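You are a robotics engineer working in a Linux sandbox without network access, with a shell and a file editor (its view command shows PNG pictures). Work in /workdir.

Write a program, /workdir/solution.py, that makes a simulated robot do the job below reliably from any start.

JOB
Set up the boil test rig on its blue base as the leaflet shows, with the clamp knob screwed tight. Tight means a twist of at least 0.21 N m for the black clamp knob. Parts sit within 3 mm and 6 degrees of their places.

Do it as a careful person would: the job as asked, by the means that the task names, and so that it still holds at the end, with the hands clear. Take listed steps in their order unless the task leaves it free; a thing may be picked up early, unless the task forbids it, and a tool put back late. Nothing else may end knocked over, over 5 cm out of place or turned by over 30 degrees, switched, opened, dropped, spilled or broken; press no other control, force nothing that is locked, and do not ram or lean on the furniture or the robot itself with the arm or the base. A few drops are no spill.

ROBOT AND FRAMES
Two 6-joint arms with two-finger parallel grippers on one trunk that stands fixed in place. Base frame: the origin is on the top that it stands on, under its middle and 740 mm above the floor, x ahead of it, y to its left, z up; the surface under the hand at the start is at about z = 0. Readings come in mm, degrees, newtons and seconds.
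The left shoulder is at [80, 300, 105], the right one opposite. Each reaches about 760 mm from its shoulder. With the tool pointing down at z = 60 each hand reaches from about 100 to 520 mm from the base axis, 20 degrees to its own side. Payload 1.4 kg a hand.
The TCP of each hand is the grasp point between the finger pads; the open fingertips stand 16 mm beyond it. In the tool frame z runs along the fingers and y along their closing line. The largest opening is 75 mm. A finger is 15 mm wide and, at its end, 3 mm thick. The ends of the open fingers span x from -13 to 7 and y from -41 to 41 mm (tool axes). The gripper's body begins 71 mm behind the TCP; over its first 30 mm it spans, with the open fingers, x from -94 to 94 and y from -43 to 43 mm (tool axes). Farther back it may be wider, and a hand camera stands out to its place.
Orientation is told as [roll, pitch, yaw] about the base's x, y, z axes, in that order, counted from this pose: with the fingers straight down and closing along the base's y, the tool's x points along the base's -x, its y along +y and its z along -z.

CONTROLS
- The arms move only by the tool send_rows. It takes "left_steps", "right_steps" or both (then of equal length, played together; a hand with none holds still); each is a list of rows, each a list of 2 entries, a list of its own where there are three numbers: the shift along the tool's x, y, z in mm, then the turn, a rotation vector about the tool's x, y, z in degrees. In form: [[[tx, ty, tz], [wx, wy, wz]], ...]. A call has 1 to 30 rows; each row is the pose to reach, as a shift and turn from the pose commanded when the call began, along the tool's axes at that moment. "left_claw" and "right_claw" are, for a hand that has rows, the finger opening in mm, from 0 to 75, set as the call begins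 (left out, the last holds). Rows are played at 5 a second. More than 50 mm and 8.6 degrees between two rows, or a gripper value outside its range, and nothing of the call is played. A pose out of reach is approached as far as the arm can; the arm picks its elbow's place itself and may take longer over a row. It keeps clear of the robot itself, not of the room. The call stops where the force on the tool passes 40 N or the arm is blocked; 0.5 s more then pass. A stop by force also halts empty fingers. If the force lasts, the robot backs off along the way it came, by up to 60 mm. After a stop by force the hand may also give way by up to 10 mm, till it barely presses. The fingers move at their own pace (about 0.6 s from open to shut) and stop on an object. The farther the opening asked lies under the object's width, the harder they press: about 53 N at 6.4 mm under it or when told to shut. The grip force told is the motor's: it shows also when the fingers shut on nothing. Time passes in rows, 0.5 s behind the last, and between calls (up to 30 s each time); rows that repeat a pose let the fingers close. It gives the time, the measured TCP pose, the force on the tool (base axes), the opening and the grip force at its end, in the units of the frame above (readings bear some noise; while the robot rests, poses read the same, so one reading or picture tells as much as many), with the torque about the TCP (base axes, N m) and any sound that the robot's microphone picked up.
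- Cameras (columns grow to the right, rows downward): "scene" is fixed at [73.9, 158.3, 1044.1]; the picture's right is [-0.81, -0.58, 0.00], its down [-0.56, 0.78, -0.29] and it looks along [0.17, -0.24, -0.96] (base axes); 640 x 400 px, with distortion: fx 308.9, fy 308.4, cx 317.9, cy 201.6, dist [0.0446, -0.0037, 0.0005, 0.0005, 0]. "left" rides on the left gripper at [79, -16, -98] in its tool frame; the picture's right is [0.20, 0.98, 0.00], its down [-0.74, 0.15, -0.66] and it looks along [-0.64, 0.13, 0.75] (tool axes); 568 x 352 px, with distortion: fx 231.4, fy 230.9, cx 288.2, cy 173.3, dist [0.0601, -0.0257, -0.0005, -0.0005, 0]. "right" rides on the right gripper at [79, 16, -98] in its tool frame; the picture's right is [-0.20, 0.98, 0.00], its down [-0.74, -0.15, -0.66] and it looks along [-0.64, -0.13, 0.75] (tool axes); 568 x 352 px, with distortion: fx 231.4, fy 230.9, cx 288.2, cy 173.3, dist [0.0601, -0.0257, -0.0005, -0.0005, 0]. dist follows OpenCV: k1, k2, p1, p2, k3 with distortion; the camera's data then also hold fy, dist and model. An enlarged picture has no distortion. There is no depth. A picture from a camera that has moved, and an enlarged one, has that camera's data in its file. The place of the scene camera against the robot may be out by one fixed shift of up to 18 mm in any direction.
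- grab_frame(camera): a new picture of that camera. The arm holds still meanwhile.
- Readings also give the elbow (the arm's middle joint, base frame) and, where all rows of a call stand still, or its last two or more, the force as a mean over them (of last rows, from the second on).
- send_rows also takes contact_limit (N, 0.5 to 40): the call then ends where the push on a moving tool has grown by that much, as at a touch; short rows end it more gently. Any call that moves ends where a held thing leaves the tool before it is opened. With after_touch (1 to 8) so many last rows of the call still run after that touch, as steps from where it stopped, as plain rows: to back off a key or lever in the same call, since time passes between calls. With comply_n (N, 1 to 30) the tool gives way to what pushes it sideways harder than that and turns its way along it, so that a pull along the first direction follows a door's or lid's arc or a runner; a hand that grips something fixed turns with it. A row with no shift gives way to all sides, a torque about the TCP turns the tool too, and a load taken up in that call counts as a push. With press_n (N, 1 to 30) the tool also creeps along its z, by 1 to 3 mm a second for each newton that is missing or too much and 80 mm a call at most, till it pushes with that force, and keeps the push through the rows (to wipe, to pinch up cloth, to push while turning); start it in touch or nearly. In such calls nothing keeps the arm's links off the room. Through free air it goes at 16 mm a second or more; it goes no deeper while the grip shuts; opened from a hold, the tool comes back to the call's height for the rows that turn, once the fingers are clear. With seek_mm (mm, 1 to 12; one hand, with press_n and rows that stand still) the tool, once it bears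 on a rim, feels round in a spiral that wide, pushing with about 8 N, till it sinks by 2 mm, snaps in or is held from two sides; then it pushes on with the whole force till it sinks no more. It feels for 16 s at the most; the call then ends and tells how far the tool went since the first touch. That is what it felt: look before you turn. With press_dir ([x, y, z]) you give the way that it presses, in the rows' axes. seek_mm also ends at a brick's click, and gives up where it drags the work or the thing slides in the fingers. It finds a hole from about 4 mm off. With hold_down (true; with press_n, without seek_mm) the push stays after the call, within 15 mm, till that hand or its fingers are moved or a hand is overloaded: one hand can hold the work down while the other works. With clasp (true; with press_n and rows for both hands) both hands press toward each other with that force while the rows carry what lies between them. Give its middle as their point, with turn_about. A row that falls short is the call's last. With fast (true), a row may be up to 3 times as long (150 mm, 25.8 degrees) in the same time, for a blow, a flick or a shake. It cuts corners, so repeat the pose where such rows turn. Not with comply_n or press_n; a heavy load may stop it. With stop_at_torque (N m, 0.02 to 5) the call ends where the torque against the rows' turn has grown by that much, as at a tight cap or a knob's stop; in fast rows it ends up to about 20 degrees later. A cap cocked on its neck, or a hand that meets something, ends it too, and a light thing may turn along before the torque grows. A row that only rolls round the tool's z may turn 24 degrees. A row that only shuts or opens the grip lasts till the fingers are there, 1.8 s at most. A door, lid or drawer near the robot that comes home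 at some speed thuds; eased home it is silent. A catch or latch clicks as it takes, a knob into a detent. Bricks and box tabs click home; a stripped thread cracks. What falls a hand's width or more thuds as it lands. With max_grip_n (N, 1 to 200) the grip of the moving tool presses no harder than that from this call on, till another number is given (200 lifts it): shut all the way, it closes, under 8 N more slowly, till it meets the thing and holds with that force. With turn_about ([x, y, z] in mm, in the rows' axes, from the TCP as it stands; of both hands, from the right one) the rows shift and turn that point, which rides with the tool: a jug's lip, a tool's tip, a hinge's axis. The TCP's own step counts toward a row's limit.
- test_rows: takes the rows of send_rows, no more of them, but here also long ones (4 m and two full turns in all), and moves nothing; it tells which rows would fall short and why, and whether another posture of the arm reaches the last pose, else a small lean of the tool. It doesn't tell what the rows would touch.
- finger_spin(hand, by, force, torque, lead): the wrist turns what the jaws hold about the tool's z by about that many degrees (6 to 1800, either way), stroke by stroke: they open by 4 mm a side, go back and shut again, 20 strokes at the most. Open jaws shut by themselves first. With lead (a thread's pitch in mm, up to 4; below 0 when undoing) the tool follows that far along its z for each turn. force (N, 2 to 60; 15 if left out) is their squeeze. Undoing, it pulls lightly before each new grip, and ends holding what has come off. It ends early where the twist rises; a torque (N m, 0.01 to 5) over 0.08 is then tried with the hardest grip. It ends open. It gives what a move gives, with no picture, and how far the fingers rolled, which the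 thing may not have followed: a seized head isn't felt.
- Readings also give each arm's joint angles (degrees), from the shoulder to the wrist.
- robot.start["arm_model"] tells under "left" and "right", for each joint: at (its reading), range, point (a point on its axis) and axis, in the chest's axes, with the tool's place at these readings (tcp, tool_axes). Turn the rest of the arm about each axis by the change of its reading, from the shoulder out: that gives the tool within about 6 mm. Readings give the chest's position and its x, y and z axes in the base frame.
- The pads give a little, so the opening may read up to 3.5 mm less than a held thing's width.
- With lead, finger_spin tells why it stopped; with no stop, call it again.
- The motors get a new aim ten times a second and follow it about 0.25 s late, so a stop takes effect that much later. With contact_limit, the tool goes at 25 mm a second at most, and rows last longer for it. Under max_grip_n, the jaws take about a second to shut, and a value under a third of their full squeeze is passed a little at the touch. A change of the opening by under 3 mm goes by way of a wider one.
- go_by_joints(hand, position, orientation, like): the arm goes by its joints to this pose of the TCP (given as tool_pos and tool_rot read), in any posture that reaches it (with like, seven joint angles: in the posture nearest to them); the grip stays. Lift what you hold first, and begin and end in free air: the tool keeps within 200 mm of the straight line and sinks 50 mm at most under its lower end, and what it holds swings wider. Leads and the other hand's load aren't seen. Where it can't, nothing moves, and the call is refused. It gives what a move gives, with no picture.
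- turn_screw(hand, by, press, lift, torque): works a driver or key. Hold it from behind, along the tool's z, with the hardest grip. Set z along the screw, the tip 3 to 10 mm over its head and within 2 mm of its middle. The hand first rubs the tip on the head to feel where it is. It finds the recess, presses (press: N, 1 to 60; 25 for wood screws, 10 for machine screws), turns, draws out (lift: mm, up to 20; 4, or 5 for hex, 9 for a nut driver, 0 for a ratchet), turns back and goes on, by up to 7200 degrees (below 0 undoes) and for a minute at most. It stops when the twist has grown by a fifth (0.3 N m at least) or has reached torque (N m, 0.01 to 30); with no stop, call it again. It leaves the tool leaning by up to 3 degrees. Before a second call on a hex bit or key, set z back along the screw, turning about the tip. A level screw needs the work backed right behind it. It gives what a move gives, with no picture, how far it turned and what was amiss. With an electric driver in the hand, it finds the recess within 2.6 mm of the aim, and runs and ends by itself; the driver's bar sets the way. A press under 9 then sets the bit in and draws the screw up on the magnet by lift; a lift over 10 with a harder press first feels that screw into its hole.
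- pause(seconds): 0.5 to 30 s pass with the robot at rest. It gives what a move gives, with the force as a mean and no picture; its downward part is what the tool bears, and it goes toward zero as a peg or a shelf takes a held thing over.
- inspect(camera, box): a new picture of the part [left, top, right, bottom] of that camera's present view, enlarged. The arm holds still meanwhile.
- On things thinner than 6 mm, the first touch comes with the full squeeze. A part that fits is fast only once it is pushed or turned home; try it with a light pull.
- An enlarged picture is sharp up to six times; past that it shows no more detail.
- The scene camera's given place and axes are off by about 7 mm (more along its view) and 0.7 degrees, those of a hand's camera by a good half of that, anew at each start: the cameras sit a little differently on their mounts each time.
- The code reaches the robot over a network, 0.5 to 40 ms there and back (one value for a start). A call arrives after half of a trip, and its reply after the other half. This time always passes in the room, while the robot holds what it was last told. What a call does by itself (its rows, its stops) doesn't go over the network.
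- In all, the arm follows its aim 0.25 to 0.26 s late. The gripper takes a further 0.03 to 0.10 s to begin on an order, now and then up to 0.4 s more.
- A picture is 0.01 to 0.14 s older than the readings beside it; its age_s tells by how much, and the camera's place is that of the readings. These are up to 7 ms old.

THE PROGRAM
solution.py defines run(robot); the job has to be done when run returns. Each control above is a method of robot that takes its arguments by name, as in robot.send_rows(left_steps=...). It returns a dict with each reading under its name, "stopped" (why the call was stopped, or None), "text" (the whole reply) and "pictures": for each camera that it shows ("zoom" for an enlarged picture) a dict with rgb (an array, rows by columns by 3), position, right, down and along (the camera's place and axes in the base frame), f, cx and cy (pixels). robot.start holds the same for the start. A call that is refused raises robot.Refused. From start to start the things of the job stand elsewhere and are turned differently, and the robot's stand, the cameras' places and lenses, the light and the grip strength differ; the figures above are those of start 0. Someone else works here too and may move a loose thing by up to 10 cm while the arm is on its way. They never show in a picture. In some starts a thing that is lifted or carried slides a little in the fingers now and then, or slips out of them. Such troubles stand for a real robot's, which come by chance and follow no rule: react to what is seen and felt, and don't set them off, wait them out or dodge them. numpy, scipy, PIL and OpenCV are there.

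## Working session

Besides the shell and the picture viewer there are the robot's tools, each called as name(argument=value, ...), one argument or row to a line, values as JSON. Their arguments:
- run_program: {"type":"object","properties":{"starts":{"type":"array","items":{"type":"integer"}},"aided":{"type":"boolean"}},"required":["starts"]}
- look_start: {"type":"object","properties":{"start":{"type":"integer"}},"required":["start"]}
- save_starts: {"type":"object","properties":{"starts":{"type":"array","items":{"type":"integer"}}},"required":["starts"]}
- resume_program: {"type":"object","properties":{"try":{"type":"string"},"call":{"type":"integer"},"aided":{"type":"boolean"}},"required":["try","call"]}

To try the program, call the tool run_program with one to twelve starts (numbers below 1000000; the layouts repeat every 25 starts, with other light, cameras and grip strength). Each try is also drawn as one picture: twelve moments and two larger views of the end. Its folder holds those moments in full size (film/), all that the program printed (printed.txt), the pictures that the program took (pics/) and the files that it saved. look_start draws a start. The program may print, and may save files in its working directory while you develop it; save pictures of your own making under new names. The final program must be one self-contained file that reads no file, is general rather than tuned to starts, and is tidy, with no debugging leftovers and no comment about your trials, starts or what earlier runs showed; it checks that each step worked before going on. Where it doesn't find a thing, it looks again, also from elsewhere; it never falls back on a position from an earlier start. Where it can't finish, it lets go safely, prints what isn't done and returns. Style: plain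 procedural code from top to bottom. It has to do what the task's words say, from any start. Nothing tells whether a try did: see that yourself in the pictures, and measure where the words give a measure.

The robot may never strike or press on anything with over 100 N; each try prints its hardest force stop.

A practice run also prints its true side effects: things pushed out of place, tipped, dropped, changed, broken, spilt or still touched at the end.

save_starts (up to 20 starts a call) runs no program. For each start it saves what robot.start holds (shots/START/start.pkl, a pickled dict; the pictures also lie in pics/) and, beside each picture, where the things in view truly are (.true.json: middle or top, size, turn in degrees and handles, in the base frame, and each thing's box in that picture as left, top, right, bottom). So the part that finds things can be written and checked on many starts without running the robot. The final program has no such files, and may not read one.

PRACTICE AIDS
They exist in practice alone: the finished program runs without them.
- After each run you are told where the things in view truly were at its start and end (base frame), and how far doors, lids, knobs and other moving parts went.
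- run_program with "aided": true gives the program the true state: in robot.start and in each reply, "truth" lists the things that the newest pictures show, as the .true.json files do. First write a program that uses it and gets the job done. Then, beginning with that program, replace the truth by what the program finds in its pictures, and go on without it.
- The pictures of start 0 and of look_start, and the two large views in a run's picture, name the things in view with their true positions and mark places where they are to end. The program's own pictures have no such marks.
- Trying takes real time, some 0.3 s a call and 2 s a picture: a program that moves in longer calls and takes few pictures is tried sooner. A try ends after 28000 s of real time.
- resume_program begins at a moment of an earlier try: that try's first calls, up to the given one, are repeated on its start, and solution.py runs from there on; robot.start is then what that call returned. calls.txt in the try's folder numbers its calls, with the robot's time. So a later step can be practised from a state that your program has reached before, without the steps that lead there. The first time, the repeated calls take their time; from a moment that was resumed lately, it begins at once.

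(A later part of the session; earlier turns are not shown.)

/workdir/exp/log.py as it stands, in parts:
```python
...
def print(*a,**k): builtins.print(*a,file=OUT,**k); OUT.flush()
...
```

run_program(
  starts=[150,152,153,155,159,160,161,162,164,166,171,174],
)

```text
start 150: the program ran to its end; ended at 1981 s after 1554 calls; force stops 0; side effects: none; picture: runs/040_start150/film.png
truly, at the start (base frame, mm): round heat tile middle [233.0, 276.0, 13.0], turned 110.0 degrees; brass test burner middle [154.0, -109.0, 11.0], turned 177.0 degrees; white wick roll middle [381.0, 236.0, 24.0], turned -36.0 degrees; copper simmer ring middle [138.0, 1.0, 6.0], turned 149.0 degrees; black spacer middle [381.0, -347.0, 39.0], turned 89.0 degrees; black spacer middle [117.0, -229.0, 30.0], turned -166.0 degrees; red pot ring middle [349.0, -508.0, 18.0], turned 90.0 degrees; small test pot middle [121.0, 159.0, 25.0], turned -56.0 degrees; cork lid middle [558.0, 143.0, 9.0], turned -17.0 degrees; orange probe bung middle [473.0, -375.0, 18.0], turned 22.0 degrees; green probe arm middle [81.0, -434.0, 10.0], turned 146.0 degrees; dial thermometer middle [187.0, -318.0, 30.0], turned 59.0 degrees; draft screen middle [425.0, 55.0, 54.0], turned -90.0 degrees; draft screen middle [425.0, 180.0, 54.0], turned -90.0 degrees; black clamp knob middle [162.0, -167.0, 11.0], turned -24.0 degrees; blue rig base middle [314.0, -120.0, 102.0], turned -90.0 degrees
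truly, at the end (base frame, mm): round heat tile middle [310.0, -97.0, 30.0], turned 110.0 degrees; brass test burner middle [309.0, -97.0, 42.0], turned -34.0 degrees; white wick roll middle [309.0, -97.0, 49.0], turned -127.0 degrees; copper simmer ring middle [309.0, -97.0, 50.0], turned 133.0 degrees; black spacer middle [309.0, -188.0, 52.0], turned 90.0 degrees; black spacer middle [309.0, -188.0, 131.0], turned 90.0 degrees; red pot ring middle [309.0, -132.0, 92.0], turned -90.0 degrees; small test pot middle [309.0, -97.0, 111.0], turned -131.0 degrees; cork lid middle [308.0, -98.0, 138.0], turned -47.0 degrees; orange probe bung middle [309.0, -98.0, 147.0], turned 81.0 degrees; green probe arm middle [309.0, -145.0, 171.0], turned -91.0 degrees; dial thermometer middle [309.0, -99.0, 141.0], turned 101.0 degrees; draft screen middle [310.0, -34.0, 68.0], turned 0.0 degrees; draft screen middle [369.0, -98.0, 68.0], turned -90.0 degrees; black clamp knob middle [309.0, -188.0, 192.0], turned 177.0 degrees; blue rig base middle [314.0, -120.0, 102.0], turned -90.0 degrees
The rig is set up and its knob is tight.

start 152: the program ran to its end; ended at 1859 s after 1551 calls; force stops 0; side effects: none; picture: runs/040_start152/film.png
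truly, at the start (base frame, mm): round heat tile middle [359.0, 419.0, 16.0], turned 87.0 degrees; brass test burner middle [374.0, 350.0, 20.0], turned -108.0 degrees; white wick roll middle [520.0, 316.0, 11.0], turned 90.0 degrees; copper simmer ring middle [399.0, -78.0, 15.0], turned -82.0 degrees; black spacer middle [318.0, -261.0, 39.0], turned -28.0 degrees; black spacer middle [268.0, -282.0, 39.0], turned -163.0 degrees; red pot ring middle [39.0, -140.0, 10.0], turned 6.0 degrees; small test pot middle [130.0, 162.0, 25.0], turned -16.0 degrees; cork lid middle [361.0, 511.0, 9.0], turned -54.0 degrees; orange probe bung middle [199.0, 8.0, 18.0], turned 139.0 degrees; green probe arm middle [470.0, -257.0, 19.0], turned -89.0 degrees; dial thermometer middle [180.0, -67.0, 21.0], turned -147.0 degrees; draft screen middle [425.0, 255.0, 54.0], turned -90.0 degrees; draft screen middle [425.0, 380.0, 54.0], turned -90.0 degrees; black clamp knob middle [216.0, -361.0, 11.0], turned 31.0 degrees; boil test rig board middle [344.0, 80.0, 25.0], turned -90.0 degrees
truly, at the end (base frame, mm): round heat tile middle [309.0, 102.0, 30.0], turned 10.0 degrees; brass test burner middle [308.0, 102.0, 42.0], turned -60.0 degrees; white wick roll middle [308.0, 102.0, 49.0], turned -169.0 degrees; copper simmer ring middle [308.0, 102.0, 50.0], turned -6.0 degrees; black spacer middle [309.0, 12.0, 131.0], turned 0.0 degrees; black spacer middle [309.0, 12.0, 52.0], turned -180.0 degrees; red pot ring middle [309.0, 68.0, 92.0], turned -90.0 degrees; small test pot middle [309.0, 103.0, 111.0], turned -23.0 degrees; cork lid middle [308.0, 103.0, 138.0], turned -144.0 degrees; orange probe bung middle [308.0, 103.0, 147.0], turned 35.0 degrees; green probe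 arm middle [309.0, 55.0, 171.0], turned -91.0 degrees; dial thermometer middle [310.0, 103.0, 141.0], turned 3.0 degrees; draft screen middle [309.0, 170.0, 68.0], turned 180.0 degrees; draft screen middle [369.0, 102.0, 68.0], turned 90.0 degrees; black clamp knob middle [309.0, 12.0, 192.0], turned -31.0 degrees; blue rig base middle [314.0, 80.0, 102.0], turned -90.0 degrees
The rig is set up and its knob is tight.

start 153: the program ran to its end; ended at 1963 s after 1643 calls; force stops 0; side effects: none; picture: runs/040_start153/film.png
truly, at the start (base frame, mm): round heat tile middle [268.0, 631.0, 7.0], turned -79.0 degrees; brass test burner middle [290.0, 410.0, 20.0], turned 7.0 degrees; white wick roll middle [55.0, 480.0, 15.0], turned 100.0 degrees; copper simmer ring middle [127.0, 113.0, 6.0], turned 0.0 degrees; black spacer middle [477.0, 118.0, 39.0], turned 65.0 degrees; black spacer middle [472.0, 193.0, 39.0], turned 32.0 degrees; red pot ring middle [350.0, -204.0, 19.0], turned -102.0 degrees; small test pot middle [169.0, 295.0, 30.0], turned -107.0 degrees; cork lid middle [482.0, 447.0, 18.0], turned 119.0 degrees; orange probe bung middle [444.0, 78.0, 18.0], turned 175.0 degrees; green probe arm middle [201.0, -104.0, 19.0], turned 10.0 degrees; dial thermometer middle [479.0, -204.0, 21.0], turned -13.0 degrees; draft screen middle [425.0, 355.0, 54.0], turned -90.0 degrees; draft screen middle [425.0, 480.0, 54.0], turned -90.0 degrees; black clamp knob middle [528.0, -118.0, 11.0], turned -87.0 degrees; boil test rig board middle [344.0, 180.0, 25.0], turned -90.0 degrees
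truly, at the end (base frame, mm): round heat tile middle [309.0, 201.0, 30.0], turned 56.0 degrees; brass test burner middle [310.0, 201.0, 42.0], turned -40.0 degrees; white wick roll middle [310.0, 202.0, 49.0], turned -108.0 degrees; copper simmer ring middle [309.0, 202.0, 50.0], turned 31.0 degrees; black spacer middle [309.0, 112.0, 52.0], turned 90.0 degrees; black spacer middle [309.0, 112.0, 131.0], turned 90.0 degrees; red pot ring middle [309.0, 168.0, 92.0], turned -90.0 degrees; small test pot middle [310.0, 202.0, 111.0], turned -32.0 degrees; cork lid middle [311.0, 203.0, 138.0], turned -17.0 degrees; orange probe bung middle [311.0, 202.0, 147.0], turned 70.0 degrees; green probe arm middle [309.0, 155.0, 171.0], turned -91.0 degrees; dial thermometer middle [310.0, 202.0, 141.0], turned 112.0 degrees; draft screen middle [310.0, 268.0, 68.0], turned -180.0 degrees; draft screen middle [369.0, 201.0, 68.0], turned 90.0 degrees; black clamp knob middle [309.0, 112.0, 192.0], turned -102.0 degrees; teal pack towel middle [165.0, -562.0, 21.0]
the pot ring sits askew
the probe arm sits askew
the draft screen sits askew
The rig is set up and its knob is tight.

start 155: the program ran to its end; ended at 1734 s after 1414 calls; force stops 0; side effects: none; picture: runs/040_start155/film.png
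truly, at the start (base frame, mm): round heat tile middle [350.0, 331.0, 16.0], turned 80.0 degrees; brass test burner middle [145.0, 291.0, 11.0], turned 88.0 degrees; white wick roll middle [294.0, 216.0, 24.0], turned -25.0 degrees; copper simmer ring middle [436.0, 90.0, 15.0], turned -110.0 degrees; black spacer middle [195.0, -199.0, 39.0], turned 1.0 degrees; black spacer middle [294.0, -132.0, 39.0], turned -131.0 degrees; red pot ring middle [110.0, 118.0, 10.0], turned -62.0 degrees; small test pot middle [265.0, 490.0, 25.0], turned 175.0 degrees; cork lid middle [510.0, 370.0, 14.0], turned -56.0 degrees; orange probe bung middle [73.0, -153.0, 9.0], turned 37.0 degrees; green probe arm middle [126.0, -45.0, 10.0], turned -42.0 degrees; dial thermometer middle [300.0, -318.0, 21.0], turned -21.0 degrees; draft screen middle [425.0, 255.0, 54.0], turned -90.0 degrees; draft screen middle [425.0, 380.0, 54.0], turned -90.0 degrees; black clamp knob middle [419.0, -311.0, 11.0], turned 154.0 degrees; boil test rig board middle [344.0, 80.0, 25.0], turned -90.0 degrees
truly, at the end (base frame, mm): round heat tile middle [309.0, 102.0, 30.0], turned 17.0 degrees; white wick roll middle [309.0, 101.0, 49.0], turned -25.0 degrees; copper simmer ring middle [309.0, 101.0, 50.0], turned -141.0 degrees; black spacer middle [308.0, 12.0, 131.0], turned 0.0 degrees; black spacer middle [308.0, 12.0, 52.0], turned 179.0 degrees; red pot ring middle [308.0, 68.0, 92.0], turned -90.0 degrees; small test pot middle [309.0, 101.0, 111.0], turned 116.0 degrees; cork lid middle [308.0, 101.0, 138.0], turned -131.0 degrees; orange probe bung middle [308.0, 101.0, 147.0], turned 38.0 degrees; green probe arm middle [309.0, 55.0, 171.0], turned -91.0 degrees; dial thermometer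 middle [309.0, 102.0, 141.0], turned -178.0 degrees; draft screen middle [309.0, 170.0, 68.0], turned 180.0 degrees; draft screen middle [368.0, 101.0, 68.0], turned 90.0 degrees; black clamp knob middle [308.0, 12.0, 192.0], turned 106.0 degrees; blue rig base middle [313.0, 80.0, 102.0], turned -90.0 degrees; boil test rig board middle [344.0, 80.0, 25.0], turned -90.0 degrees
The rig is set up and its knob is tight.

start 159: the program ran to its end; ended at 2281 s after 1781 calls; force stops 0; side effects: none; picture: runs/040_start159/film.png
truly, at the start (base frame, mm): round heat tile middle [187.0, 238.0, 14.0], turned 102.0 degrees; brass test burner middle [179.0, 391.0, 16.0], turned 151.0 degrees; white wick roll middle [375.0, 431.0, 24.0], turned 102.0 degrees; copper simmer ring middle [428.0, 194.0, 15.0], turned 131.0 degrees; black spacer middle [68.0, -96.0, 30.0], turned 73.0 degrees; black spacer middle [493.0, -117.0, 39.0], turned 102.0 degrees; red pot ring middle [293.0, -112.0, 19.0], turned -169.0 degrees; small test pot middle [516.0, 451.0, 30.0], turned -69.0 degrees; cork lid middle [179.0, 493.0, 14.0], turned 48.0 degrees; orange probe bung middle [438.0, 4.0, 18.0], turned 163.0 degrees; green probe arm middle [431.0, -270.0, 10.0], turned 152.0 degrees; dial thermometer middle [425.0, -88.0, 30.0], turned 159.0 degrees; draft screen middle [425.0, 355.0, 54.0], turned -90.0 degrees; draft screen middle [425.0, 480.0, 54.0], turned -90.0 degrees; black clamp knob middle [165.0, 55.0, 15.0], turned 94.0 degrees; blue bandana middle [470.0, -568.0, 25.0]
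truly, at the end (base frame, mm): round heat tile middle [309.0, 202.0, 30.0], turned 57.0 degrees; brass test burner middle [309.0, 202.0, 42.0], turned -148.0 degrees; copper simmer ring middle [309.0, 202.0, 50.0], turned 56.0 degrees; black spacer middle [309.0, 112.0, 131.0], turned 180.0 degrees; black spacer middle [309.0, 112.0, 52.0], turned 180.0 degrees; red pot ring middle [309.0, 168.0, 92.0], turned -90.0 degrees; small test pot middle [309.0, 202.0, 111.0], turned -146.0 degrees; cork lid middle [309.0, 201.0, 138.0], turned 2.0 degrees; orange probe bung middle [309.0, 201.0, 147.0], turned 133.0 degrees; green probe arm middle [309.0, 155.0, 171.0], turned -90.0 degrees; dial thermometer middle [310.0, 201.0, 141.0], turned 34.0 degrees; draft screen middle [369.0, 202.0, 68.0], turned 90.0 degrees; draft screen middle [520.0, 477.0, 7.0], turned -72.0 degrees; black clamp knob middle [309.0, 112.0, 192.0], turned 81.0 degrees; blue rig base middle [314.0, 180.0, 102.0], turned -90.0 degrees; blue bandana middle [470.0, -568.0, 25.0]
the pot ring slipped out of the fingers
the spacer slipped out of the fingers
the draft screen slipped out of the fingers
the draft screen is not where it was
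the fingers missed the draft screen
the fingers missed the draft screen
there is no way to take the draft screen
there is no way to take the draft screen
there is no way to take the draft screen
there is no way to take the draft screen
there is no way to take the draft screen
there is no way to take the draft screen
there is no way to take the draft screen
there is no way to take the draft screen
there is no way to take the draft screen
there is no way to take the draft screen
there is no way to take the draft screen
there is no way to take the draft screen
there is no way to take the draft screen
there is no way to take the draft screen
there is no way to take the draft screen
Stopping: the draft screen could not be put in place
Not done: mount the draft screen

start 160: the program ran to its end; ended at 1710 s after 1307 calls; force stops 0; side effects: none; picture: runs/040_start160/film.png
truly, at the start (base frame, mm): round heat tile middle [450.0, 138.0, 16.0], turned -44.0 degrees; brass test burner middle [180.0, 146.0, 16.0], turned -74.0 degrees; white wick roll middle [471.0, 236.0, 24.0], turned -115.0 degrees; copper simmer ring middle [350.0, 317.0, 15.0], turned 9.0 degrees; black spacer middle [460.0, -277.0, 39.0], turned -64.0 degrees; black spacer middle [422.0, -339.0, 12.0], turned -87.0 degrees; red pot ring middle [319.0, -139.0, 19.0], turned -90.0 degrees; small test pot middle [133.0, -50.0, 25.0], turned -141.0 degrees; cork lid middle [298.0, 459.0, 18.0], turned -36.0 degrees; orange probe bung middle [508.0, -158.0, 9.0], turned 51.0 degrees; green probe arm middle [178.0, -300.0, 10.0], turned -35.0 degrees; dial thermometer middle [397.0, -128.0, 30.0], turned 92.0 degrees; draft screen middle [425.0, 255.0, 54.0], turned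 -90.0 degrees; draft screen middle [425.0, 380.0, 54.0], turned -90.0 degrees; black clamp knob middle [74.0, -57.0, 11.0], turned -44.0 degrees; boil test rig board middle [344.0, 80.0, 25.0], turned -90.0 degrees
truly, at the end (base frame, mm): round heat tile middle [309.0, 101.0, 30.0], turned -41.0 degrees; brass test burner middle [309.0, 102.0, 42.0], turned -72.0 degrees; copper simmer ring middle [310.0, 102.0, 50.0], turned 69.0 degrees; black spacer middle [309.0, 12.0, 132.0], turned -90.0 degrees; red pot ring middle [309.0, 68.0, 90.0], turned -90.0 degrees; small test pot middle [309.0, 103.0, 108.0], turned -124.0 degrees; cork lid middle [309.0, 103.0, 135.0], turned 160.0 degrees; orange probe bung middle [310.0, 104.0, 144.0], turned 112.0 degrees; green probe arm middle [264.0, 395.0, 19.0], turned -2.0 degrees; dial thermometer middle [397.0, -128.0, 30.0], turned 92.0 degrees; draft screen middle [424.0, 255.0, 54.0], turned -90.0 degrees; draft screen middle [424.0, 380.0, 54.0], turned -90.0 degrees; blue rig base middle [314.0, 80.0, 102.0], turned -90.0 degrees; boil test rig board middle [344.0, 80.0, 25.0], turned -90.0 degrees
the wick is not where it was
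the pot ring slipped out of the fingers
the pot ring sits askew
the probe arm slipped out of the fingers
there is no way to take the probe arm
the left arm did not get through
Stopping: the probe arm could not be put in place
Not done: mount the probe arm, mount the knob, mount the thermometer, mount the draft screen, mount the draft screen, tighten the knob

start 161: the program ran to its end; ended at 1877 s after 1604 calls; force stops 0; side effects: none; picture: runs/040_start161/film.png
truly, at the start (base frame, mm): round heat tile middle [177.0, 448.0, 13.0], turned -161.0 degrees; brass test burner middle [146.0, 238.0, 11.0], turned 139.0 degrees; white wick roll middle [258.0, 576.0, 15.0], turned -28.0 degrees; copper simmer ring middle [320.0, 351.0, 15.0], turned -103.0 degrees; black spacer middle [145.0, -108.0, 12.0], turned 88.0 degrees; black spacer middle [182.0, -262.0, 30.0], turned -81.0 degrees; red pot ring middle [319.0, -89.0, 19.0], turned -90.0 degrees; cork lid middle [348.0, 447.0, 18.0], turned -154.0 degrees; orange probe bung middle [503.0, -234.0, 9.0], turned -2.0 degrees; green probe arm middle [456.0, 51.0, 19.0], turned 93.0 degrees; dial thermometer middle [296.0, -256.0, 21.0], turned 6.0 degrees; draft screen middle [425.0, 305.0, 54.0], turned -90.0 degrees; draft screen middle [425.0, 430.0, 54.0], turned -90.0 degrees; black clamp knob middle [206.0, -13.0, 20.0], turned 13.0 degrees; boil test rig board middle [344.0, 130.0, 25.0], turned -90.0 degrees; blue rig base middle [314.0, 130.0, 102.0], turned -90.0 degrees
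truly, at the end (base frame, mm): round heat tile middle [309.0, 152.0, 30.0], turned -131.0 degrees; white wick roll middle [309.0, 153.0, 49.0], turned 20.0 degrees; copper simmer ring middle [309.0, 153.0, 50.0], turned 152.0 degrees; black spacer middle [309.0, 62.0, 131.0], turned 0.0 degrees; red pot ring middle [309.0, 118.0, 92.0], turned -90.0 degrees; small test pot middle [309.0, 153.0, 111.0], turned 14.0 degrees; cork lid middle [310.0, 153.0, 138.0], turned 177.0 degrees; orange probe bung middle [310.0, 153.0, 147.0], turned 59.0 degrees; green probe arm middle [309.0, 105.0, 171.0], turned -91.0 degrees; dial thermometer middle [309.0, 152.0, 141.0], turned 178.0 degrees; draft screen middle [309.0, 218.0, 68.0], turned 180.0 degrees; draft screen middle [369.0, 152.0, 68.0], turned 90.0 degrees; black clamp knob middle [309.0, 62.0, 192.0], turned -70.0 degrees; blue rig base middle [314.0, 130.0, 102.0], turned -90.0 degrees; boil test rig board middle [344.0, 130.0, 25.0], turned -90.0 degrees
the pot ring sits askew
the draft screen stopped 8 mm short of its seat
The rig is set up and its knob is tight.

start 162: the program ran to its end; ended at 1962 s after 1586 calls; force stops 0; side effects: none; picture: runs/040_start162/film.png
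truly, at the start (base frame, mm): round heat tile middle [135.0, 67.0, 7.0], turned -178.0 degrees; brass test burner middle [366.0, 24.0, 20.0], turned 124.0 degrees; white wick roll middle [125.0, -80.0, 15.0], turned 71.0 degrees; copper simmer ring middle [196.0, -190.0, 15.0], turned 94.0 degrees; black spacer middle [417.0, -181.0, 39.0], turned 99.0 degrees; black spacer middle [203.0, -16.0, 39.0], turned -6.0 degrees; red pot ring middle [428.0, -490.0, 19.0], turned -177.0 degrees; small test pot middle [242.0, 285.0, 30.0], turned -179.0 degrees; cork lid middle [273.0, 90.0, 18.0], turned -151.0 degrees; orange probe bung middle [553.0, -441.0, 9.0], turned -109.0 degrees; green probe arm middle [387.0, -269.0, 19.0], turned 158.0 degrees; dial thermometer middle [140.0, -429.0, 12.0], turned 126.0 degrees; draft screen middle [425.0, 55.0, 54.0], turned -90.0 degrees; draft screen middle [425.0, 180.0, 54.0], turned -90.0 degrees; black clamp knob middle [412.0, -585.0, 11.0], turned 150.0 degrees; teal pack towel middle [165.0, -862.0, 21.0]
truly, at the end (base frame, mm): round heat tile middle [309.0, -98.0, 30.0], turned -162.0 degrees; brass test burner middle [310.0, -98.0, 42.0], turned 107.0 degrees; white wick roll middle [310.0, -98.0, 49.0], turned 54.0 degrees; copper simmer ring middle [310.0, -98.0, 50.0], turned 124.0 degrees; black spacer middle [309.0, -188.0, 131.0], turned 0.0 degrees; black spacer middle [309.0, -188.0, 52.0], turned 0.0 degrees; red pot ring middle [309.0, -132.0, 92.0], turned -90.0 degrees; small test pot middle [310.0, -99.0, 111.0], turned 42.0 degrees; cork lid middle [310.0, -99.0, 138.0], turned 136.0 degrees; orange probe bung middle [309.0, -99.0, 147.0], turned -50.0 degrees; green probe arm middle [309.0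, -145.0, 171.0], turned -90.0 degrees; dial thermometer middle [310.0, -97.0, 141.0], turned 175.0 degrees; draft screen middle [310.0, -34.0, 68.0], turned 0.0 degrees; draft screen middle [370.0, -99.0, 68.0], turned -90.0 degrees; black clamp knob middle [309.0, -188.0, 192.0], turned 102.0 degrees; blue rig base middle [314.0, -120.0, 102.0], turned -90.0 degrees
The rig is set up and its knob is tight.

start 164: the program ran to its end; ended at 1914 s after 1498 calls; force stops 0; side effects: none; picture: runs/040_start164/film.png
truly, at the start (base frame, mm): round heat tile middle [304.0, 227.0, 16.0], turned -55.0 degrees; brass test burner middle [500.0, 158.0, 18.0], turned 84.0 degrees; white wick roll middle [392.0, 222.0, 24.0], turned 40.0 degrees; copper simmer ring middle [203.0, -58.0, 15.0], turned 39.0 degrees; black spacer middle [133.0, -287.0, 12.0], turned -99.0 degrees; black spacer middle [101.0, -125.0, 30.0], turned -76.0 degrees; red pot ring middle [378.0, -338.0, 19.0], turned -15.0 degrees; small test pot middle [398.0, 286.0, 30.0], turned 97.0 degrees; cork lid middle [377.0, 109.0, 18.0], turned 92.0 degrees; orange probe bung middle [122.0, -459.0, 9.0], turned 144.0 degrees; green probe arm middle [435.0, -191.0, 19.0], turned 74.0 degrees; dial thermometer middle [202.0, -531.0, 21.0], turned 103.0 degrees; draft screen middle [425.0, 55.0, 54.0], turned -90.0 degrees; draft screen middle [425.0, 180.0, 54.0], turned -90.0 degrees; black clamp knob middle [357.0, -487.0, 20.0], turned -71.0 degrees; blue rig base middle [314.0, -120.0, 102.0], turned -90.0 degrees
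truly, at the end (base frame, mm): round heat tile middle [310.0, -98.0, 30.0], turned -58.0 degrees; brass test burner middle [309.0, -99.0, 42.0], turned 84.0 degrees; white wick roll middle [310.0, -99.0, 49.0], turned -65.0 degrees; copper simmer ring middle [309.0, -98.0, 50.0], turned 129.0 degrees; black spacer middle [309.0, -188.0, 131.0], turned -90.0 degrees; black spacer middle [309.0, -188.0, 52.0], turned -90.0 degrees; red pot ring middle [309.0, -132.0, 92.0], turned -90.0 degrees; small test pot middle [310.0, -98.0, 111.0], turned -80.0 degrees; cork lid middle [309.0, -98.0, 138.0], turned 166.0 degrees; orange probe bung middle [310.0, -98.0, 147.0], turned -125.0 degrees; green probe arm middle [309.0, -144.0, 171.0], turned -91.0 degrees; dial thermometer middle [311.0, -98.0, 141.0], turned 122.0 degrees; draft screen middle [310.0, -32.0, 68.0], turned 0.0 degrees; draft screen middle [371.0, -99.0, 68.0], turned -90.0 degrees; black clamp knob middle [309.0, -188.0, 192.0], turned -75.0 degrees; blue rig base middle [314.0, -120.0, 102.0], turned -90.0 degrees
the fingers could not get round the spacer
The rig is set up and its knob is tight.

start 166: the program ran to its end; ended at 1930 s after 1529 calls; force stops 0; side effects: none; picture: runs/040_start166/film.png
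truly, at the start (base frame, mm): round heat tile middle [294.0, 382.0, 12.0], turned -82.0 degrees; brass test burner middle [402.0, 402.0, 11.0], turned 50.0 degrees; white wick roll middle [573.0, 262.0, 15.0], turned -167.0 degrees; copper simmer ring middle [140.0, 161.0, 6.0], turned 154.0 degrees; black spacer middle [155.0, -346.0, 30.0], turned -84.0 degrees; black spacer middle [304.0, -449.0, 12.0], turned -177.0 degrees; red pot ring middle [481.0, -434.0, 15.0], turned 140.0 degrees; small test pot middle [176.0, 269.0, 30.0], turned -171.0 degrees; cork lid middle [111.0, 2.0, 9.0], turned -7.0 degrees; orange probe bung middle [277.0, -532.0, 9.0], turned -143.0 degrees; green probe arm middle [390.0, -198.0, 19.0], turned 173.0 degrees; draft screen middle [425.0, 155.0, 54.0], turned -90.0 degrees; draft screen middle [422.0, 280.0, 54.0], turned -90.0 degrees; black clamp knob middle [256.0, -319.0, 20.0], turned -117.0 degrees; blue rig base middle [314.0, -20.0, 102.0], turned -90.0 degrees; boil test rig board middle [344.0, -20.0, 25.0], turned -90.0 degrees
truly, at the end (base frame, mm): round heat tile middle [309.0, 2.0, 30.0], turned -37.0 degrees; brass test burner middle [309.0, 3.0, 42.0], turned -100.0 degrees; white wick roll middle [308.0, 4.0, 49.0], turned 149.0 degrees; copper simmer ring middle [309.0, 4.0, 50.0], turned 77.0 degrees; black spacer middle [309.0, -88.0, 131.0], turned -90.0 degrees; black spacer middle [309.0, -88.0, 52.0], turned -90.0 degrees; red pot ring middle [309.0, -32.0, 92.0], turned -90.0 degrees; small test pot middle [309.0, 2.0, 111.0], turned 85.0 degrees; cork lid middle [309.0, 1.0, 138.0], turned -25.0 degrees; orange probe bung middle [309.0, 1.0, 147.0], turned 89.0 degrees; green probe arm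 middle [309.0, -44.0, 171.0], turned -91.0 degrees; dial thermometer middle [310.0, 1.0, 141.0], turned 46.0 degrees; draft screen middle [369.0, 2.0, 68.0], turned -90.0 degrees; draft screen middle [309.0, 69.0, 68.0], turned 180.0 degrees; black clamp knob middle [309.0, -88.0, 192.0], turned -165.0 degrees; blue rig base middle [314.0, -20.0, 102.0], turned -90.0 degrees
the fingers could not get round the pot
The rig is set up and its knob is tight.

start 171: the program ran to its end; ended at 1966 s after 1608 calls; force stops 0; side effects: none; picture: runs/040_start171/film.png
truly, at the start (base frame, mm): round heat tile middle [60.0, 99.0, 7.0], turned 31.0 degrees; brass test burner middle [197.0, -53.0, 20.0], turned -78.0 degrees; white wick roll middle [202.0, 57.0, 24.0], turned 124.0 degrees; copper simmer ring middle [265.0, 121.0, 15.0], turned -5.0 degrees; black spacer middle [546.0, -252.0, 12.0], turned 95.0 degrees; black spacer middle [447.0, -201.0, 39.0], turned 179.0 degrees; red pot ring middle [258.0, -478.0, 10.0], turned 15.0 degrees; small test pot middle [360.0, 409.0, 25.0], turned -146.0 degrees; cork lid middle [177.0, 331.0, 14.0], turned 168.0 degrees; orange probe bung middle [379.0, -208.0, 18.0], turned -19.0 degrees; green probe arm middle [379.0, -407.0, 18.0], turned -90.0 degrees; dial thermometer middle [177.0, -314.0, 21.0], turned -27.0 degrees; draft screen middle [425.0, 155.0, 54.0], turned -90.0 degrees; draft screen middle [425.0, 280.0, 54.0], turned -90.0 degrees; black clamp knob middle [441.0, -279.0, 20.0], turned 19.0 degrees; blue rig base middle [314.0, -20.0, 102.0], turned -90.0 degrees
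truly, at the end (base frame, mm): round heat tile middle [309.0, 2.0, 30.0], turned 31.0 degrees; brass test burner middle [309.0, 3.0, 42.0], turned -172.0 degrees; white wick roll middle [309.0, 3.0, 49.0], turned -100.0 degrees; copper simmer ring middle [310.0, 3.0, 50.0], turned 39.0 degrees; black spacer middle [309.0, -88.0, 131.0], turned -90.0 degrees; black spacer middle [309.0, -87.0, 52.0], turned -180.0 degrees; red pot ring middle [309.0, -32.0, 92.0], turned -90.0 degrees; small test pot middle [310.0, 2.0, 111.0], turned 49.0 degrees; cork lid middle [310.0, 3.0, 138.0], turned -56.0 degrees; orange probe bung middle [310.0, 2.0, 147.0], turned 39.0 degrees; green probe arm middle [309.0, -44.0, 171.0], turned -91.0 degrees; dial thermometer middle [309.0, 1.0, 141.0], turned 25.0 degrees; draft screen middle [369.0, 2.0, 68.0], turned -90.0 degrees; draft screen middle [309.0, 70.0, 68.0], turned 180.0 degrees; black clamp knob middle [309.0, -87.0, 192.0], turned 55.0 degrees; blue rig base middle [314.0, -19.0, 102.0], turned -90.0 degrees
the probe arm is not where it was
the thermometer sits askew
The rig is set up and its knob is tight.

start 174: the program ran to its end; ended at 1929 s after 1508 calls; force stops 0; side effects: none; picture: runs/040_start174/film.png
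truly, at the start (base frame, mm): round heat tile middle [119.0, 89.0, 7.0], turned 85.0 degrees; brass test burner middle [206.0, -37.0, 20.0], turned 159.0 degrees; white wick roll middle [392.0, 254.0, 24.0], turned 91.0 degrees; copper simmer ring middle [324.0, 106.0, 15.0], turned -111.0 degrees; black spacer middle [4.0, -449.0, 30.0], turned -159.0 degrees; black spacer middle [312.0, -384.0, 39.0], turned -38.0 degrees; red pot ring middle [332.0, -575.0, 10.0], turned -175.0 degrees; small test pot middle [518.0, 219.0, 30.0], turned 173.0 degrees; cork lid middle [221.0, 252.0, 18.0], turned -4.0 degrees; orange probe bung middle [452.0, -234.0, 18.0], turned -141.0 degrees; green probe arm middle [125.0, -179.0, 10.0], turned -35.0 degrees; dial thermometer middle [525.0, -445.0, 30.0], turned -103.0 degrees; draft screen middle [425.0, 55.0, 54.0], turned -90.0 degrees; draft screen middle [425.0, 180.0, 54.0], turned -90.0 degrees; black clamp knob middle [418.0, -339.0, 20.0], turned 0.0 degrees; blue rig base middle [314.0, -120.0, 102.0], turned -90.0 degrees
truly, at the end (base frame, mm): round heat tile middle [310.0, -98.0, 30.0], turned 83.0 degrees; brass test burner middle [309.0, -98.0, 42.0], turned -6.0 degrees; white wick roll middle [309.0, -97.0, 49.0], turned 137.0 degrees; copper simmer ring middle [309.0, -98.0, 50.0], turned -141.0 degrees; black spacer middle [309.0, -188.0, 131.0], turned 0.0 degrees; black spacer middle [309.0, -187.0, 52.0], turned 0.0 degrees; red pot ring middle [309.0, -132.0, 92.0], turned -90.0 degrees; small test pot middle [309.0, -98.0, 111.0], turned 83.0 degrees; cork lid middle [310.0, -99.0, 138.0], turned -140.0 degrees; orange probe bung middle [310.0, -99.0, 147.0], turned -172.0 degrees; green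 probe arm middle [309.0, -144.0, 171.0], turned -91.0 degrees; dial thermometer middle [310.0, -97.0, 141.0], turned 147.0 degrees; draft screen middle [310.0, -30.0, 68.0], turned 180.0 degrees; draft screen middle [370.0, -98.0, 68.0], turned -90.0 degrees; black clamp knob middle [309.0, -188.0, 192.0], turned 48.0 degrees; blue rig base middle [314.0, -120.0, 102.0], turned -90.0 degrees
The rig is set up and its knob is tight.
```

```bash
cd /workdir; cp -r src w/src_bak9; cp solution.py w/solution_040.py
ls runs/040_start160 runs/040_start160/film; ls runs/040_start160/pics | wc -l; ls runs/040_start160/pics | tail -5; tail -5 runs/040_start160/calls.txt | cut -c1-300; cat runs/040_start160/printed.txt
```

```text
runs/040_start160:
calls.txt
film
film.png
pics
printed.txt
solution.py

runs/040_start160/film:
00_0s.png
01_49s.png
02_101s.png
03_176s.png
04_270s.png
05_425s.png
06_589s.png
07_770s.png
08_950s.png
09_1172s.png
10_1453s.png
11_1710s.png
888
992_zoom.png
995_zoom.json
995_zoom.png
998_zoom.json
998_zoom.png
1303 1703.4 s send_rows
1304 1704.6 s send_rows
1305 1705.5 s send_rows
1306 1707.4 s send_rows
1307 1710.2 s send_rows
the wick is not where it was
the pot ring slipped out of the fingers
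the pot ring sits askew
the probe arm slipped out of the fingers
there is no way to take the probe arm
the left arm did not get through
Stopping: the probe arm could not be put in place
Not done: mount the probe arm, mount the knob, mount the thermometer, mount the draft screen, mount the draft screen, tighten the knob
```

View /workdir/runs/040_start160/film.png

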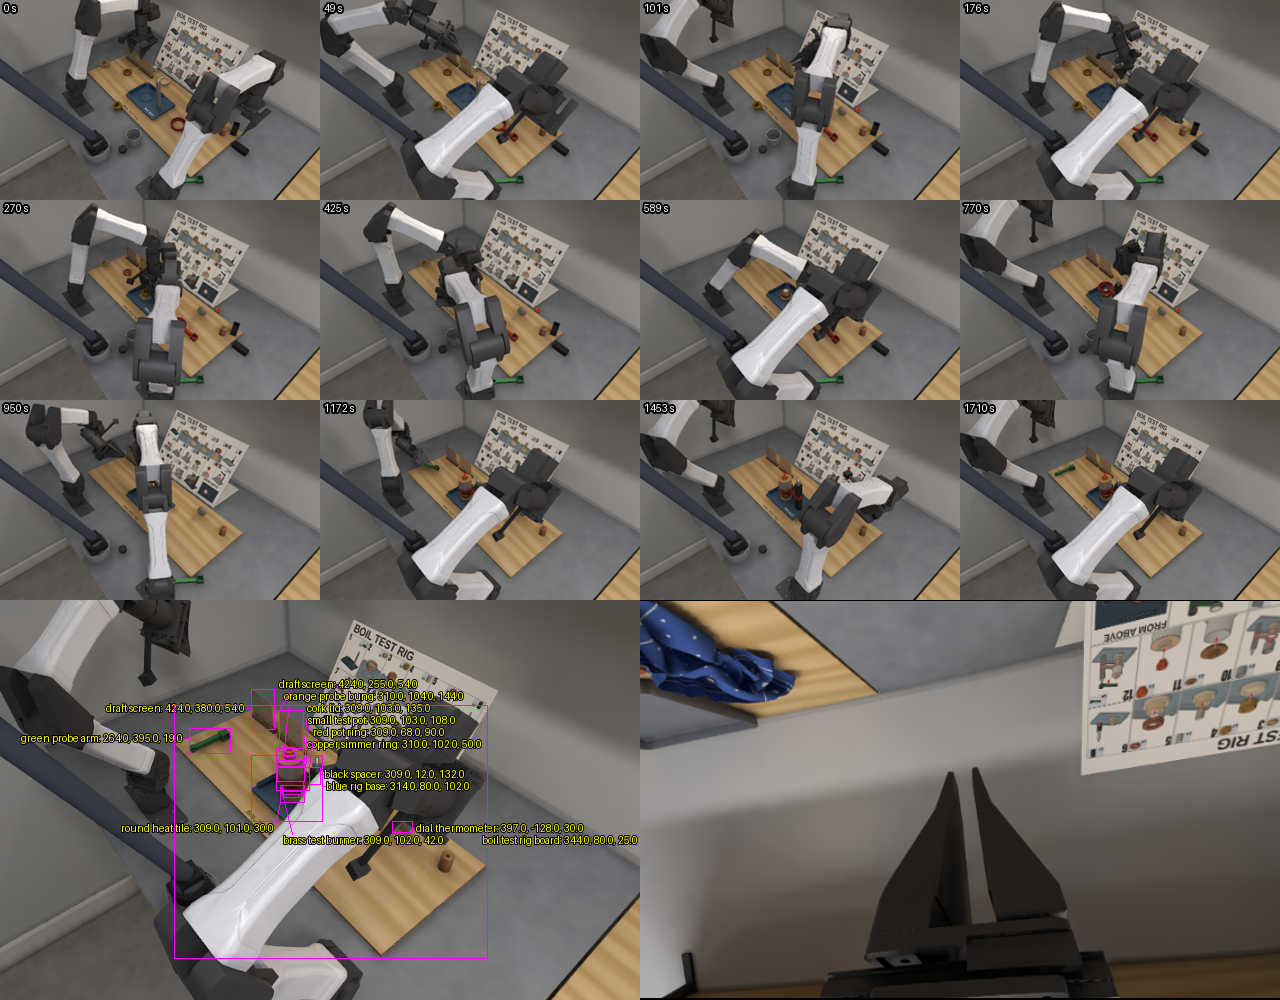

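View /workdir/runs/040_start159/film.png

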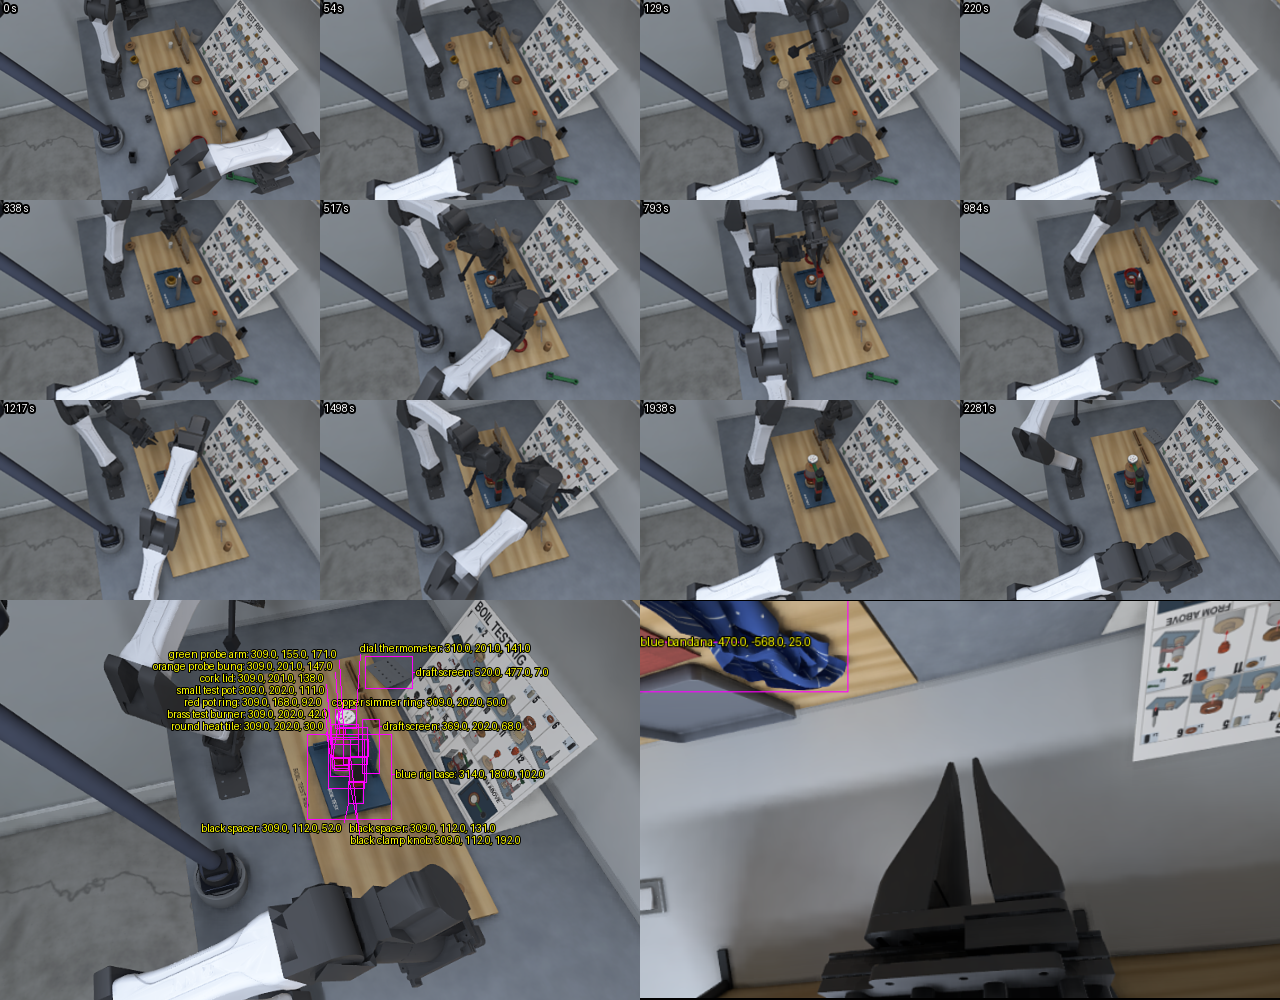

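```bash
cd /workdir; cat runs/040_start160/pics/992_zoom.json | head -40 | tr -d '\n ' | cut -c1-600; echo; cat > w/sheet.py <<'E'
import sys,glob,os,cv2,json,numpy as np
d='/workdir/runs/'+sys.argv[1]; a,b,step=map(int,sys.argv[2:5])
calls=[l.split() for l in open(d+'/calls.txt')]
fs=sorted(glob.glob(d+'/pics/*_zoom.png'),key=lambda f:int(os.path.basename(f).split('_')[0]))
t={int(c[0]):float(c[1]) for c in calls if c[0].isdigit()}
fs=[f for f in fs if a<=int(os.path.basename(f).split('_')[0])<=b][::step]
W=int(sys.argv[5]) if len(sys.argv)>5 else 8; w=1600//W; h=w*352//568
tiles=[]
for f in fs[:W*(1300//h)]:
    n=int(os.path.basename(f).split('_')[0]); im=cv2.resize(cv2.imread(f),(w,h),interpolation=cv2.INTER_AREA)
    cv2.putText(im,'%d %.0fs'%(n,t.get(n,0)),(2,12),0,0.42,(0,255,255),1); tiles.append(im)
while len(tiles)%W: tiles.append(0*tiles[0])
cv2.imwrite('/workdir/w/a.png',np.vstack([np.hstack(tiles[i:i+W]) for i in range(0,len(tiles),W)])); print(len(fs))
E
awk '$2>1040 && $2<1046' runs/040_start160/calls.txt | head -3; python w/sheet.py 040_start160 880 1307 2 10
```

```text
{"position":[147.0,-207.3,84.1],"right":[0.4381,0.8846,-0.1596],"down":[0.0105,0.1726,0.985],"along":[0.8989,-0.4332,0.0664],"f":247.9,"cx":305.4,"cy":182.5,"age_s":0.029}

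54
```

View /workdir/w/a.png

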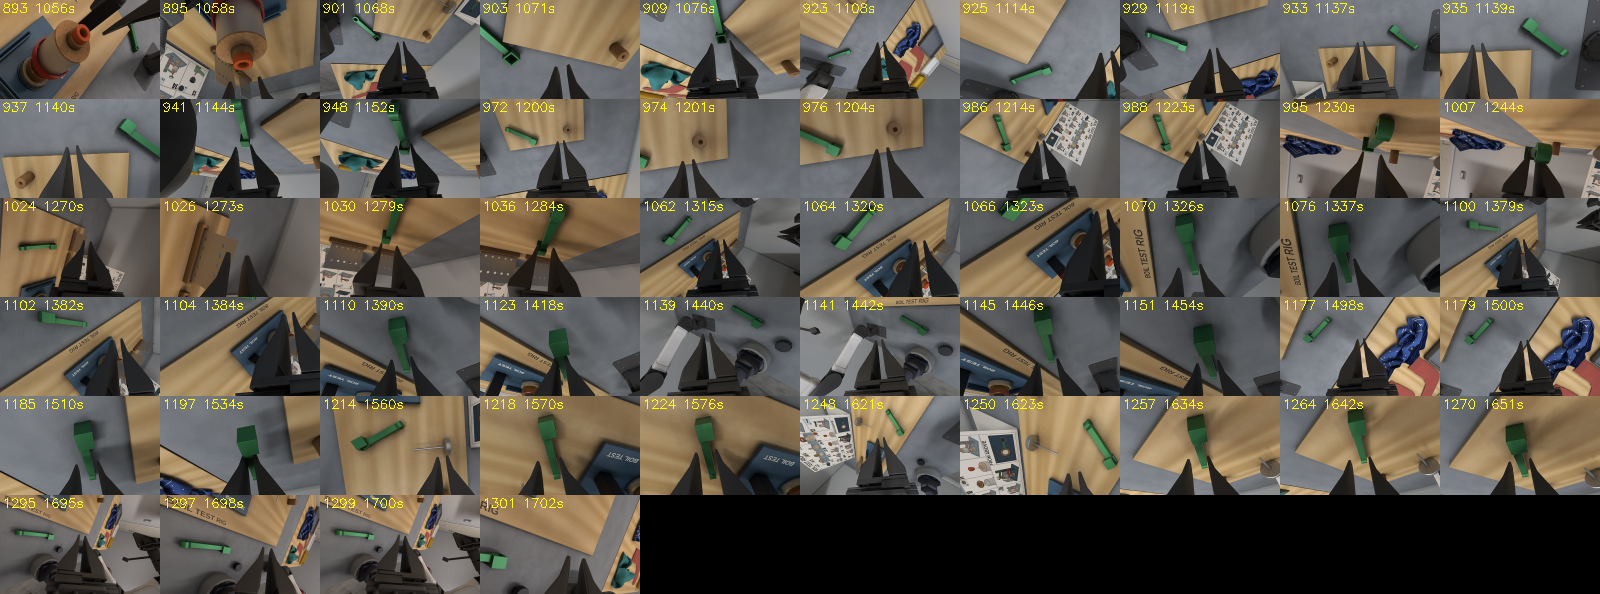

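```bash
cd /workdir; python - <<'E'
import cv2,numpy as np,glob
ns=[929,948,976,1007,1025,1036,1065,1083,1102,1123,1197,1270]
fs={int(f.split('/')[-1].split('_')[0]):f for f in glob.glob('runs/040_start160/pics/*_zoom.png')}
T=[]
for n in ns:
    m=min(fs,key=lambda k:abs(k-n)); im=cv2.resize(cv2.imread(fs[m]),(400,248),interpolation=cv2.INTER_AREA); im=(255*(im/255.)**0.7).astype(np.uint8); cv2.putText(im,str(m),(2,14),0,0.5,(0,255,255),1); T.append(im)
cv2.imwrite('w/a.png',np.vstack([np.hstack(T[i:i+4]) for i in range(0,12,4)]))
E
cat w/v59.py | head -40; cat w/dev.py | head -40; ls runs/039_start130/ck*
```

```text
exec(open('dev.py').read())
XS=pickle.load(open('errs.pkl','rb'))
def base_of(s):
    for k in range(s%25,30,25):
      for f in glob.glob(f'/workdir/shots/{k}/pics/000_*.true.json'):
        for t in json.load(open(f))['things']:
            if t['name']=='blue rig base': return pose((*t['centre'][:2],9))
    for k in range(s%25,30,25):
      for f in glob.glob(f'/workdir/shots/{k}/pics/000_*.true.json'):
        for t in json.load(open(f))['things']:
            if t['name']=='boil test rig board': return pose((t['centre'][0]-30,t['centre'][1],9))
    c=min((t['centre'] for t in truth(s) if t['kind']=='draft screen'),key=lambda c:c[1]); return pose((c[0]-111,c[1]-175,9))
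LEAF={s:(T[1,3]-base_of(s)[1,3]) for s,T in pickle.load(open('leaf.pkl','rb')).items()}
def layout(s):
    job=new_job(Fake(s)); B=base_of(s); job.base=new_thing(job,BASE,B); job.bench=B; job.leaflet=new_thing(job,LEAFLET,B@pose((205,LEAF.get(s,-30),-9)))
    for i,a in enumerate(job.arms.values()): a.error=XS[(2*s+i)%6]
    park_arms(job) if 'park_arms' in globals() else 0
    for t in truth(s):
        k=K[t['kind']]
        if k is SCREEN: continue
        R=turn(Z*t['yaw'])@turn(X*(0 if t['tilt']<45 else t['tilt']))
        T=settled(job,k,pose(t['centre']-R@k.middle,R),t['centre']+1e5*Z); new_thing(job,k,T)
    for T in HOLDERS: new_thing(job,SCREEN,B@T)
    return job
def safe(job,t,st):
    if len(loose(job,st.kind))<2: return 0
    try: return plan_take(job,t,st,False).cost
    except Trouble: return 99
def lean_of(T): return math.degrees(math.atan2(-T[2,0],-T[2,2]))
if __name__=='__main__':
  for s in map(int,sys.argv[1:]):
    job=layout(s); out=[]
    for st in LEAFLET_STEPS:
        th=loose(job,st.kind); t0=time.time()
        if not th: th=[new_thing(job,st.kind,pose((200,0,50)))]; out.append(st.kind.name[:5]+' ?')
        else:
          try:
            th.sort(key=lambda t:safe(job,t,st)); p=plan_take(job,th[0],st,False); G=inverse(th[0].pose)@p.tool
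            w=ways_to_seat(job,p.arm,th[0],Record(tools=G[None],widths=np.array([p.width])),st)
            if st.kind in (SCREEN,THERMOMETER) or p.cost>9: out.append('%s %s%.0f/%.0f(%.0f)%s'%(st.kind.name[:5],p.arm.hand[0],lean_of(p.tool),p.cost,w.costs[0],'' if p.direct else ' V'))
import sys,glob,pickle,time,os
for _f in sorted(glob.glob('/workdir/src/[a-y]_*.py')): exec(compile(open(_f).read(),_f,'exec'))
np.set_printoptions(precision=2,suppress=True,linewidth=200)
def load(n,s=None): return [e for f in sorted(glob.glob(glob.glob('/workdir/runs/%03d_start%s'%(n,'*' if s is None else s))[0]+'/log*.pkl')) for e in pickle.load(open(f,'rb'))]
def shot(e):
    c,p=list(e['pictures'].items())[0]; p=dict(p); p['rgb']=cv2.imdecode(p['rgb'],1); return p
def campose(p): return pose(p['position'],Rotation.from_matrix(np.array([p['right'],p['down'],p['along']]).T).as_matrix())
def sheet(ims,cols,name='/workdir/w/a.png',size=None):
    size=size or (ims[0].shape[1],ims[0].shape[0])
    ims=[cv2.resize(i,size,interpolation=cv2.INTER_AREA) if (i.shape[1],i.shape[0])!=size else i for i in ims]
    while len(ims)%cols: ims.append(np.zeros_like(ims[0]))
    cv2.imwrite(name,np.vstack([np.hstack(ims[i:i+cols]) for i in range(0,len(ims),cols)])[...,::-1])
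def gam(im,g=0.6): return (255*(im/255.)**g).astype(np.uint8)
def overlay(pic,items,scale=1,count=900,g=0.7,blockers=(),text=None,im=None):
    if im is None: im=cv2.resize(gam(pic['rgb'],g),None,fx=scale,fy=scale,interpolation=cv2.INTER_CUBIC)
    for k,(m,T) in enumerate(items):
        P,_,o,_=visible_edges(pic,m,T,count,blockers)
        for u,oo in zip((project(pic,apply(T,P))+0.5)*scale-0.5,o):
            x,y=int(round(u[0])),int(round(u[1])); im[y,x]=[(255,0,255),(0,255,0),(255,255,0),(0,255,255)][k%4] 
    if text: cv2.putText(im,text,(3,14),0,0.45,(255,255,255),1)
    return im
def edge_samples(shape,eye,count,sharp=0.85):
    front=(shape["N"]@eye>shape["D"])[shape["sides"]]; outline=front[:,0]!=front[:,1]
    use=np.flatnonzero(outline|(front[:,0]&shape["fold"]))
    a,b=shape["V"][shape["ends"][use]].transpose(1,0,2)
    length=np.linalg.norm(np.cross(b-a,unit(a-eye)),axis=1)+1e-9; total=np.cumsum(length)
    spots=(np.arange(count)+0.5)*total[-1]/count; k=np.searchsorted(total,spots); t=(total[k]-spots)/length[k]
    P=b[k]-t[:,None]*(b-a)[k]; seen=~hidden(shape,eye,P)
    return shape['ends'][use][k][seen],t[seen],P[seen],unit(b-a)[k][seen]
def fit_shape(build,par,free,views,reach=(6,4,3,2,1.5,1.5),count=900,sig=1.5,pp=None):
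    """views: list of [T_cam_obj,[pics],blockers]; par dict; updates in place"""
    p0=dict(par)
    for px in reach:
        m=build(par); dV=[]
        for k in free: dV.append((build({**par,k:par[k]+0.01})['V']-m['V'])/0.01)
        dV=np.array(dV); n=len(free); D=[]
        for v in views:
            T=v[0]; rows=[]
            for pic in v[1]:
                e,t,P,W=edge_samples(m,inverse(T)[:3,3],count); keep=in_frame(pic,apply(T,P))
runs/039_start130/ck_0_121.pkl
runs/039_start130/ck_10_794.pkl
runs/039_start130/ck_11_857.pkl
runs/039_start130/ck_12_1236.pkl
runs/039_start130/ck_13_1306.pkl
runs/039_start130/ck_14_1364.pkl
runs/039_start130/ck_1_179.pkl
runs/039_start130/ck_2_244.pkl
runs/039_start130/ck_3_306.pkl
runs/039_start130/ck_4_369.pkl
runs/039_start130/ck_5_462.pkl
runs/039_start130/ck_6_531.pkl
runs/039_start130/ck_7_604.pkl
runs/039_start130/ck_8_669.pkl
runs/039_start130/ck_9_732.pkl
```

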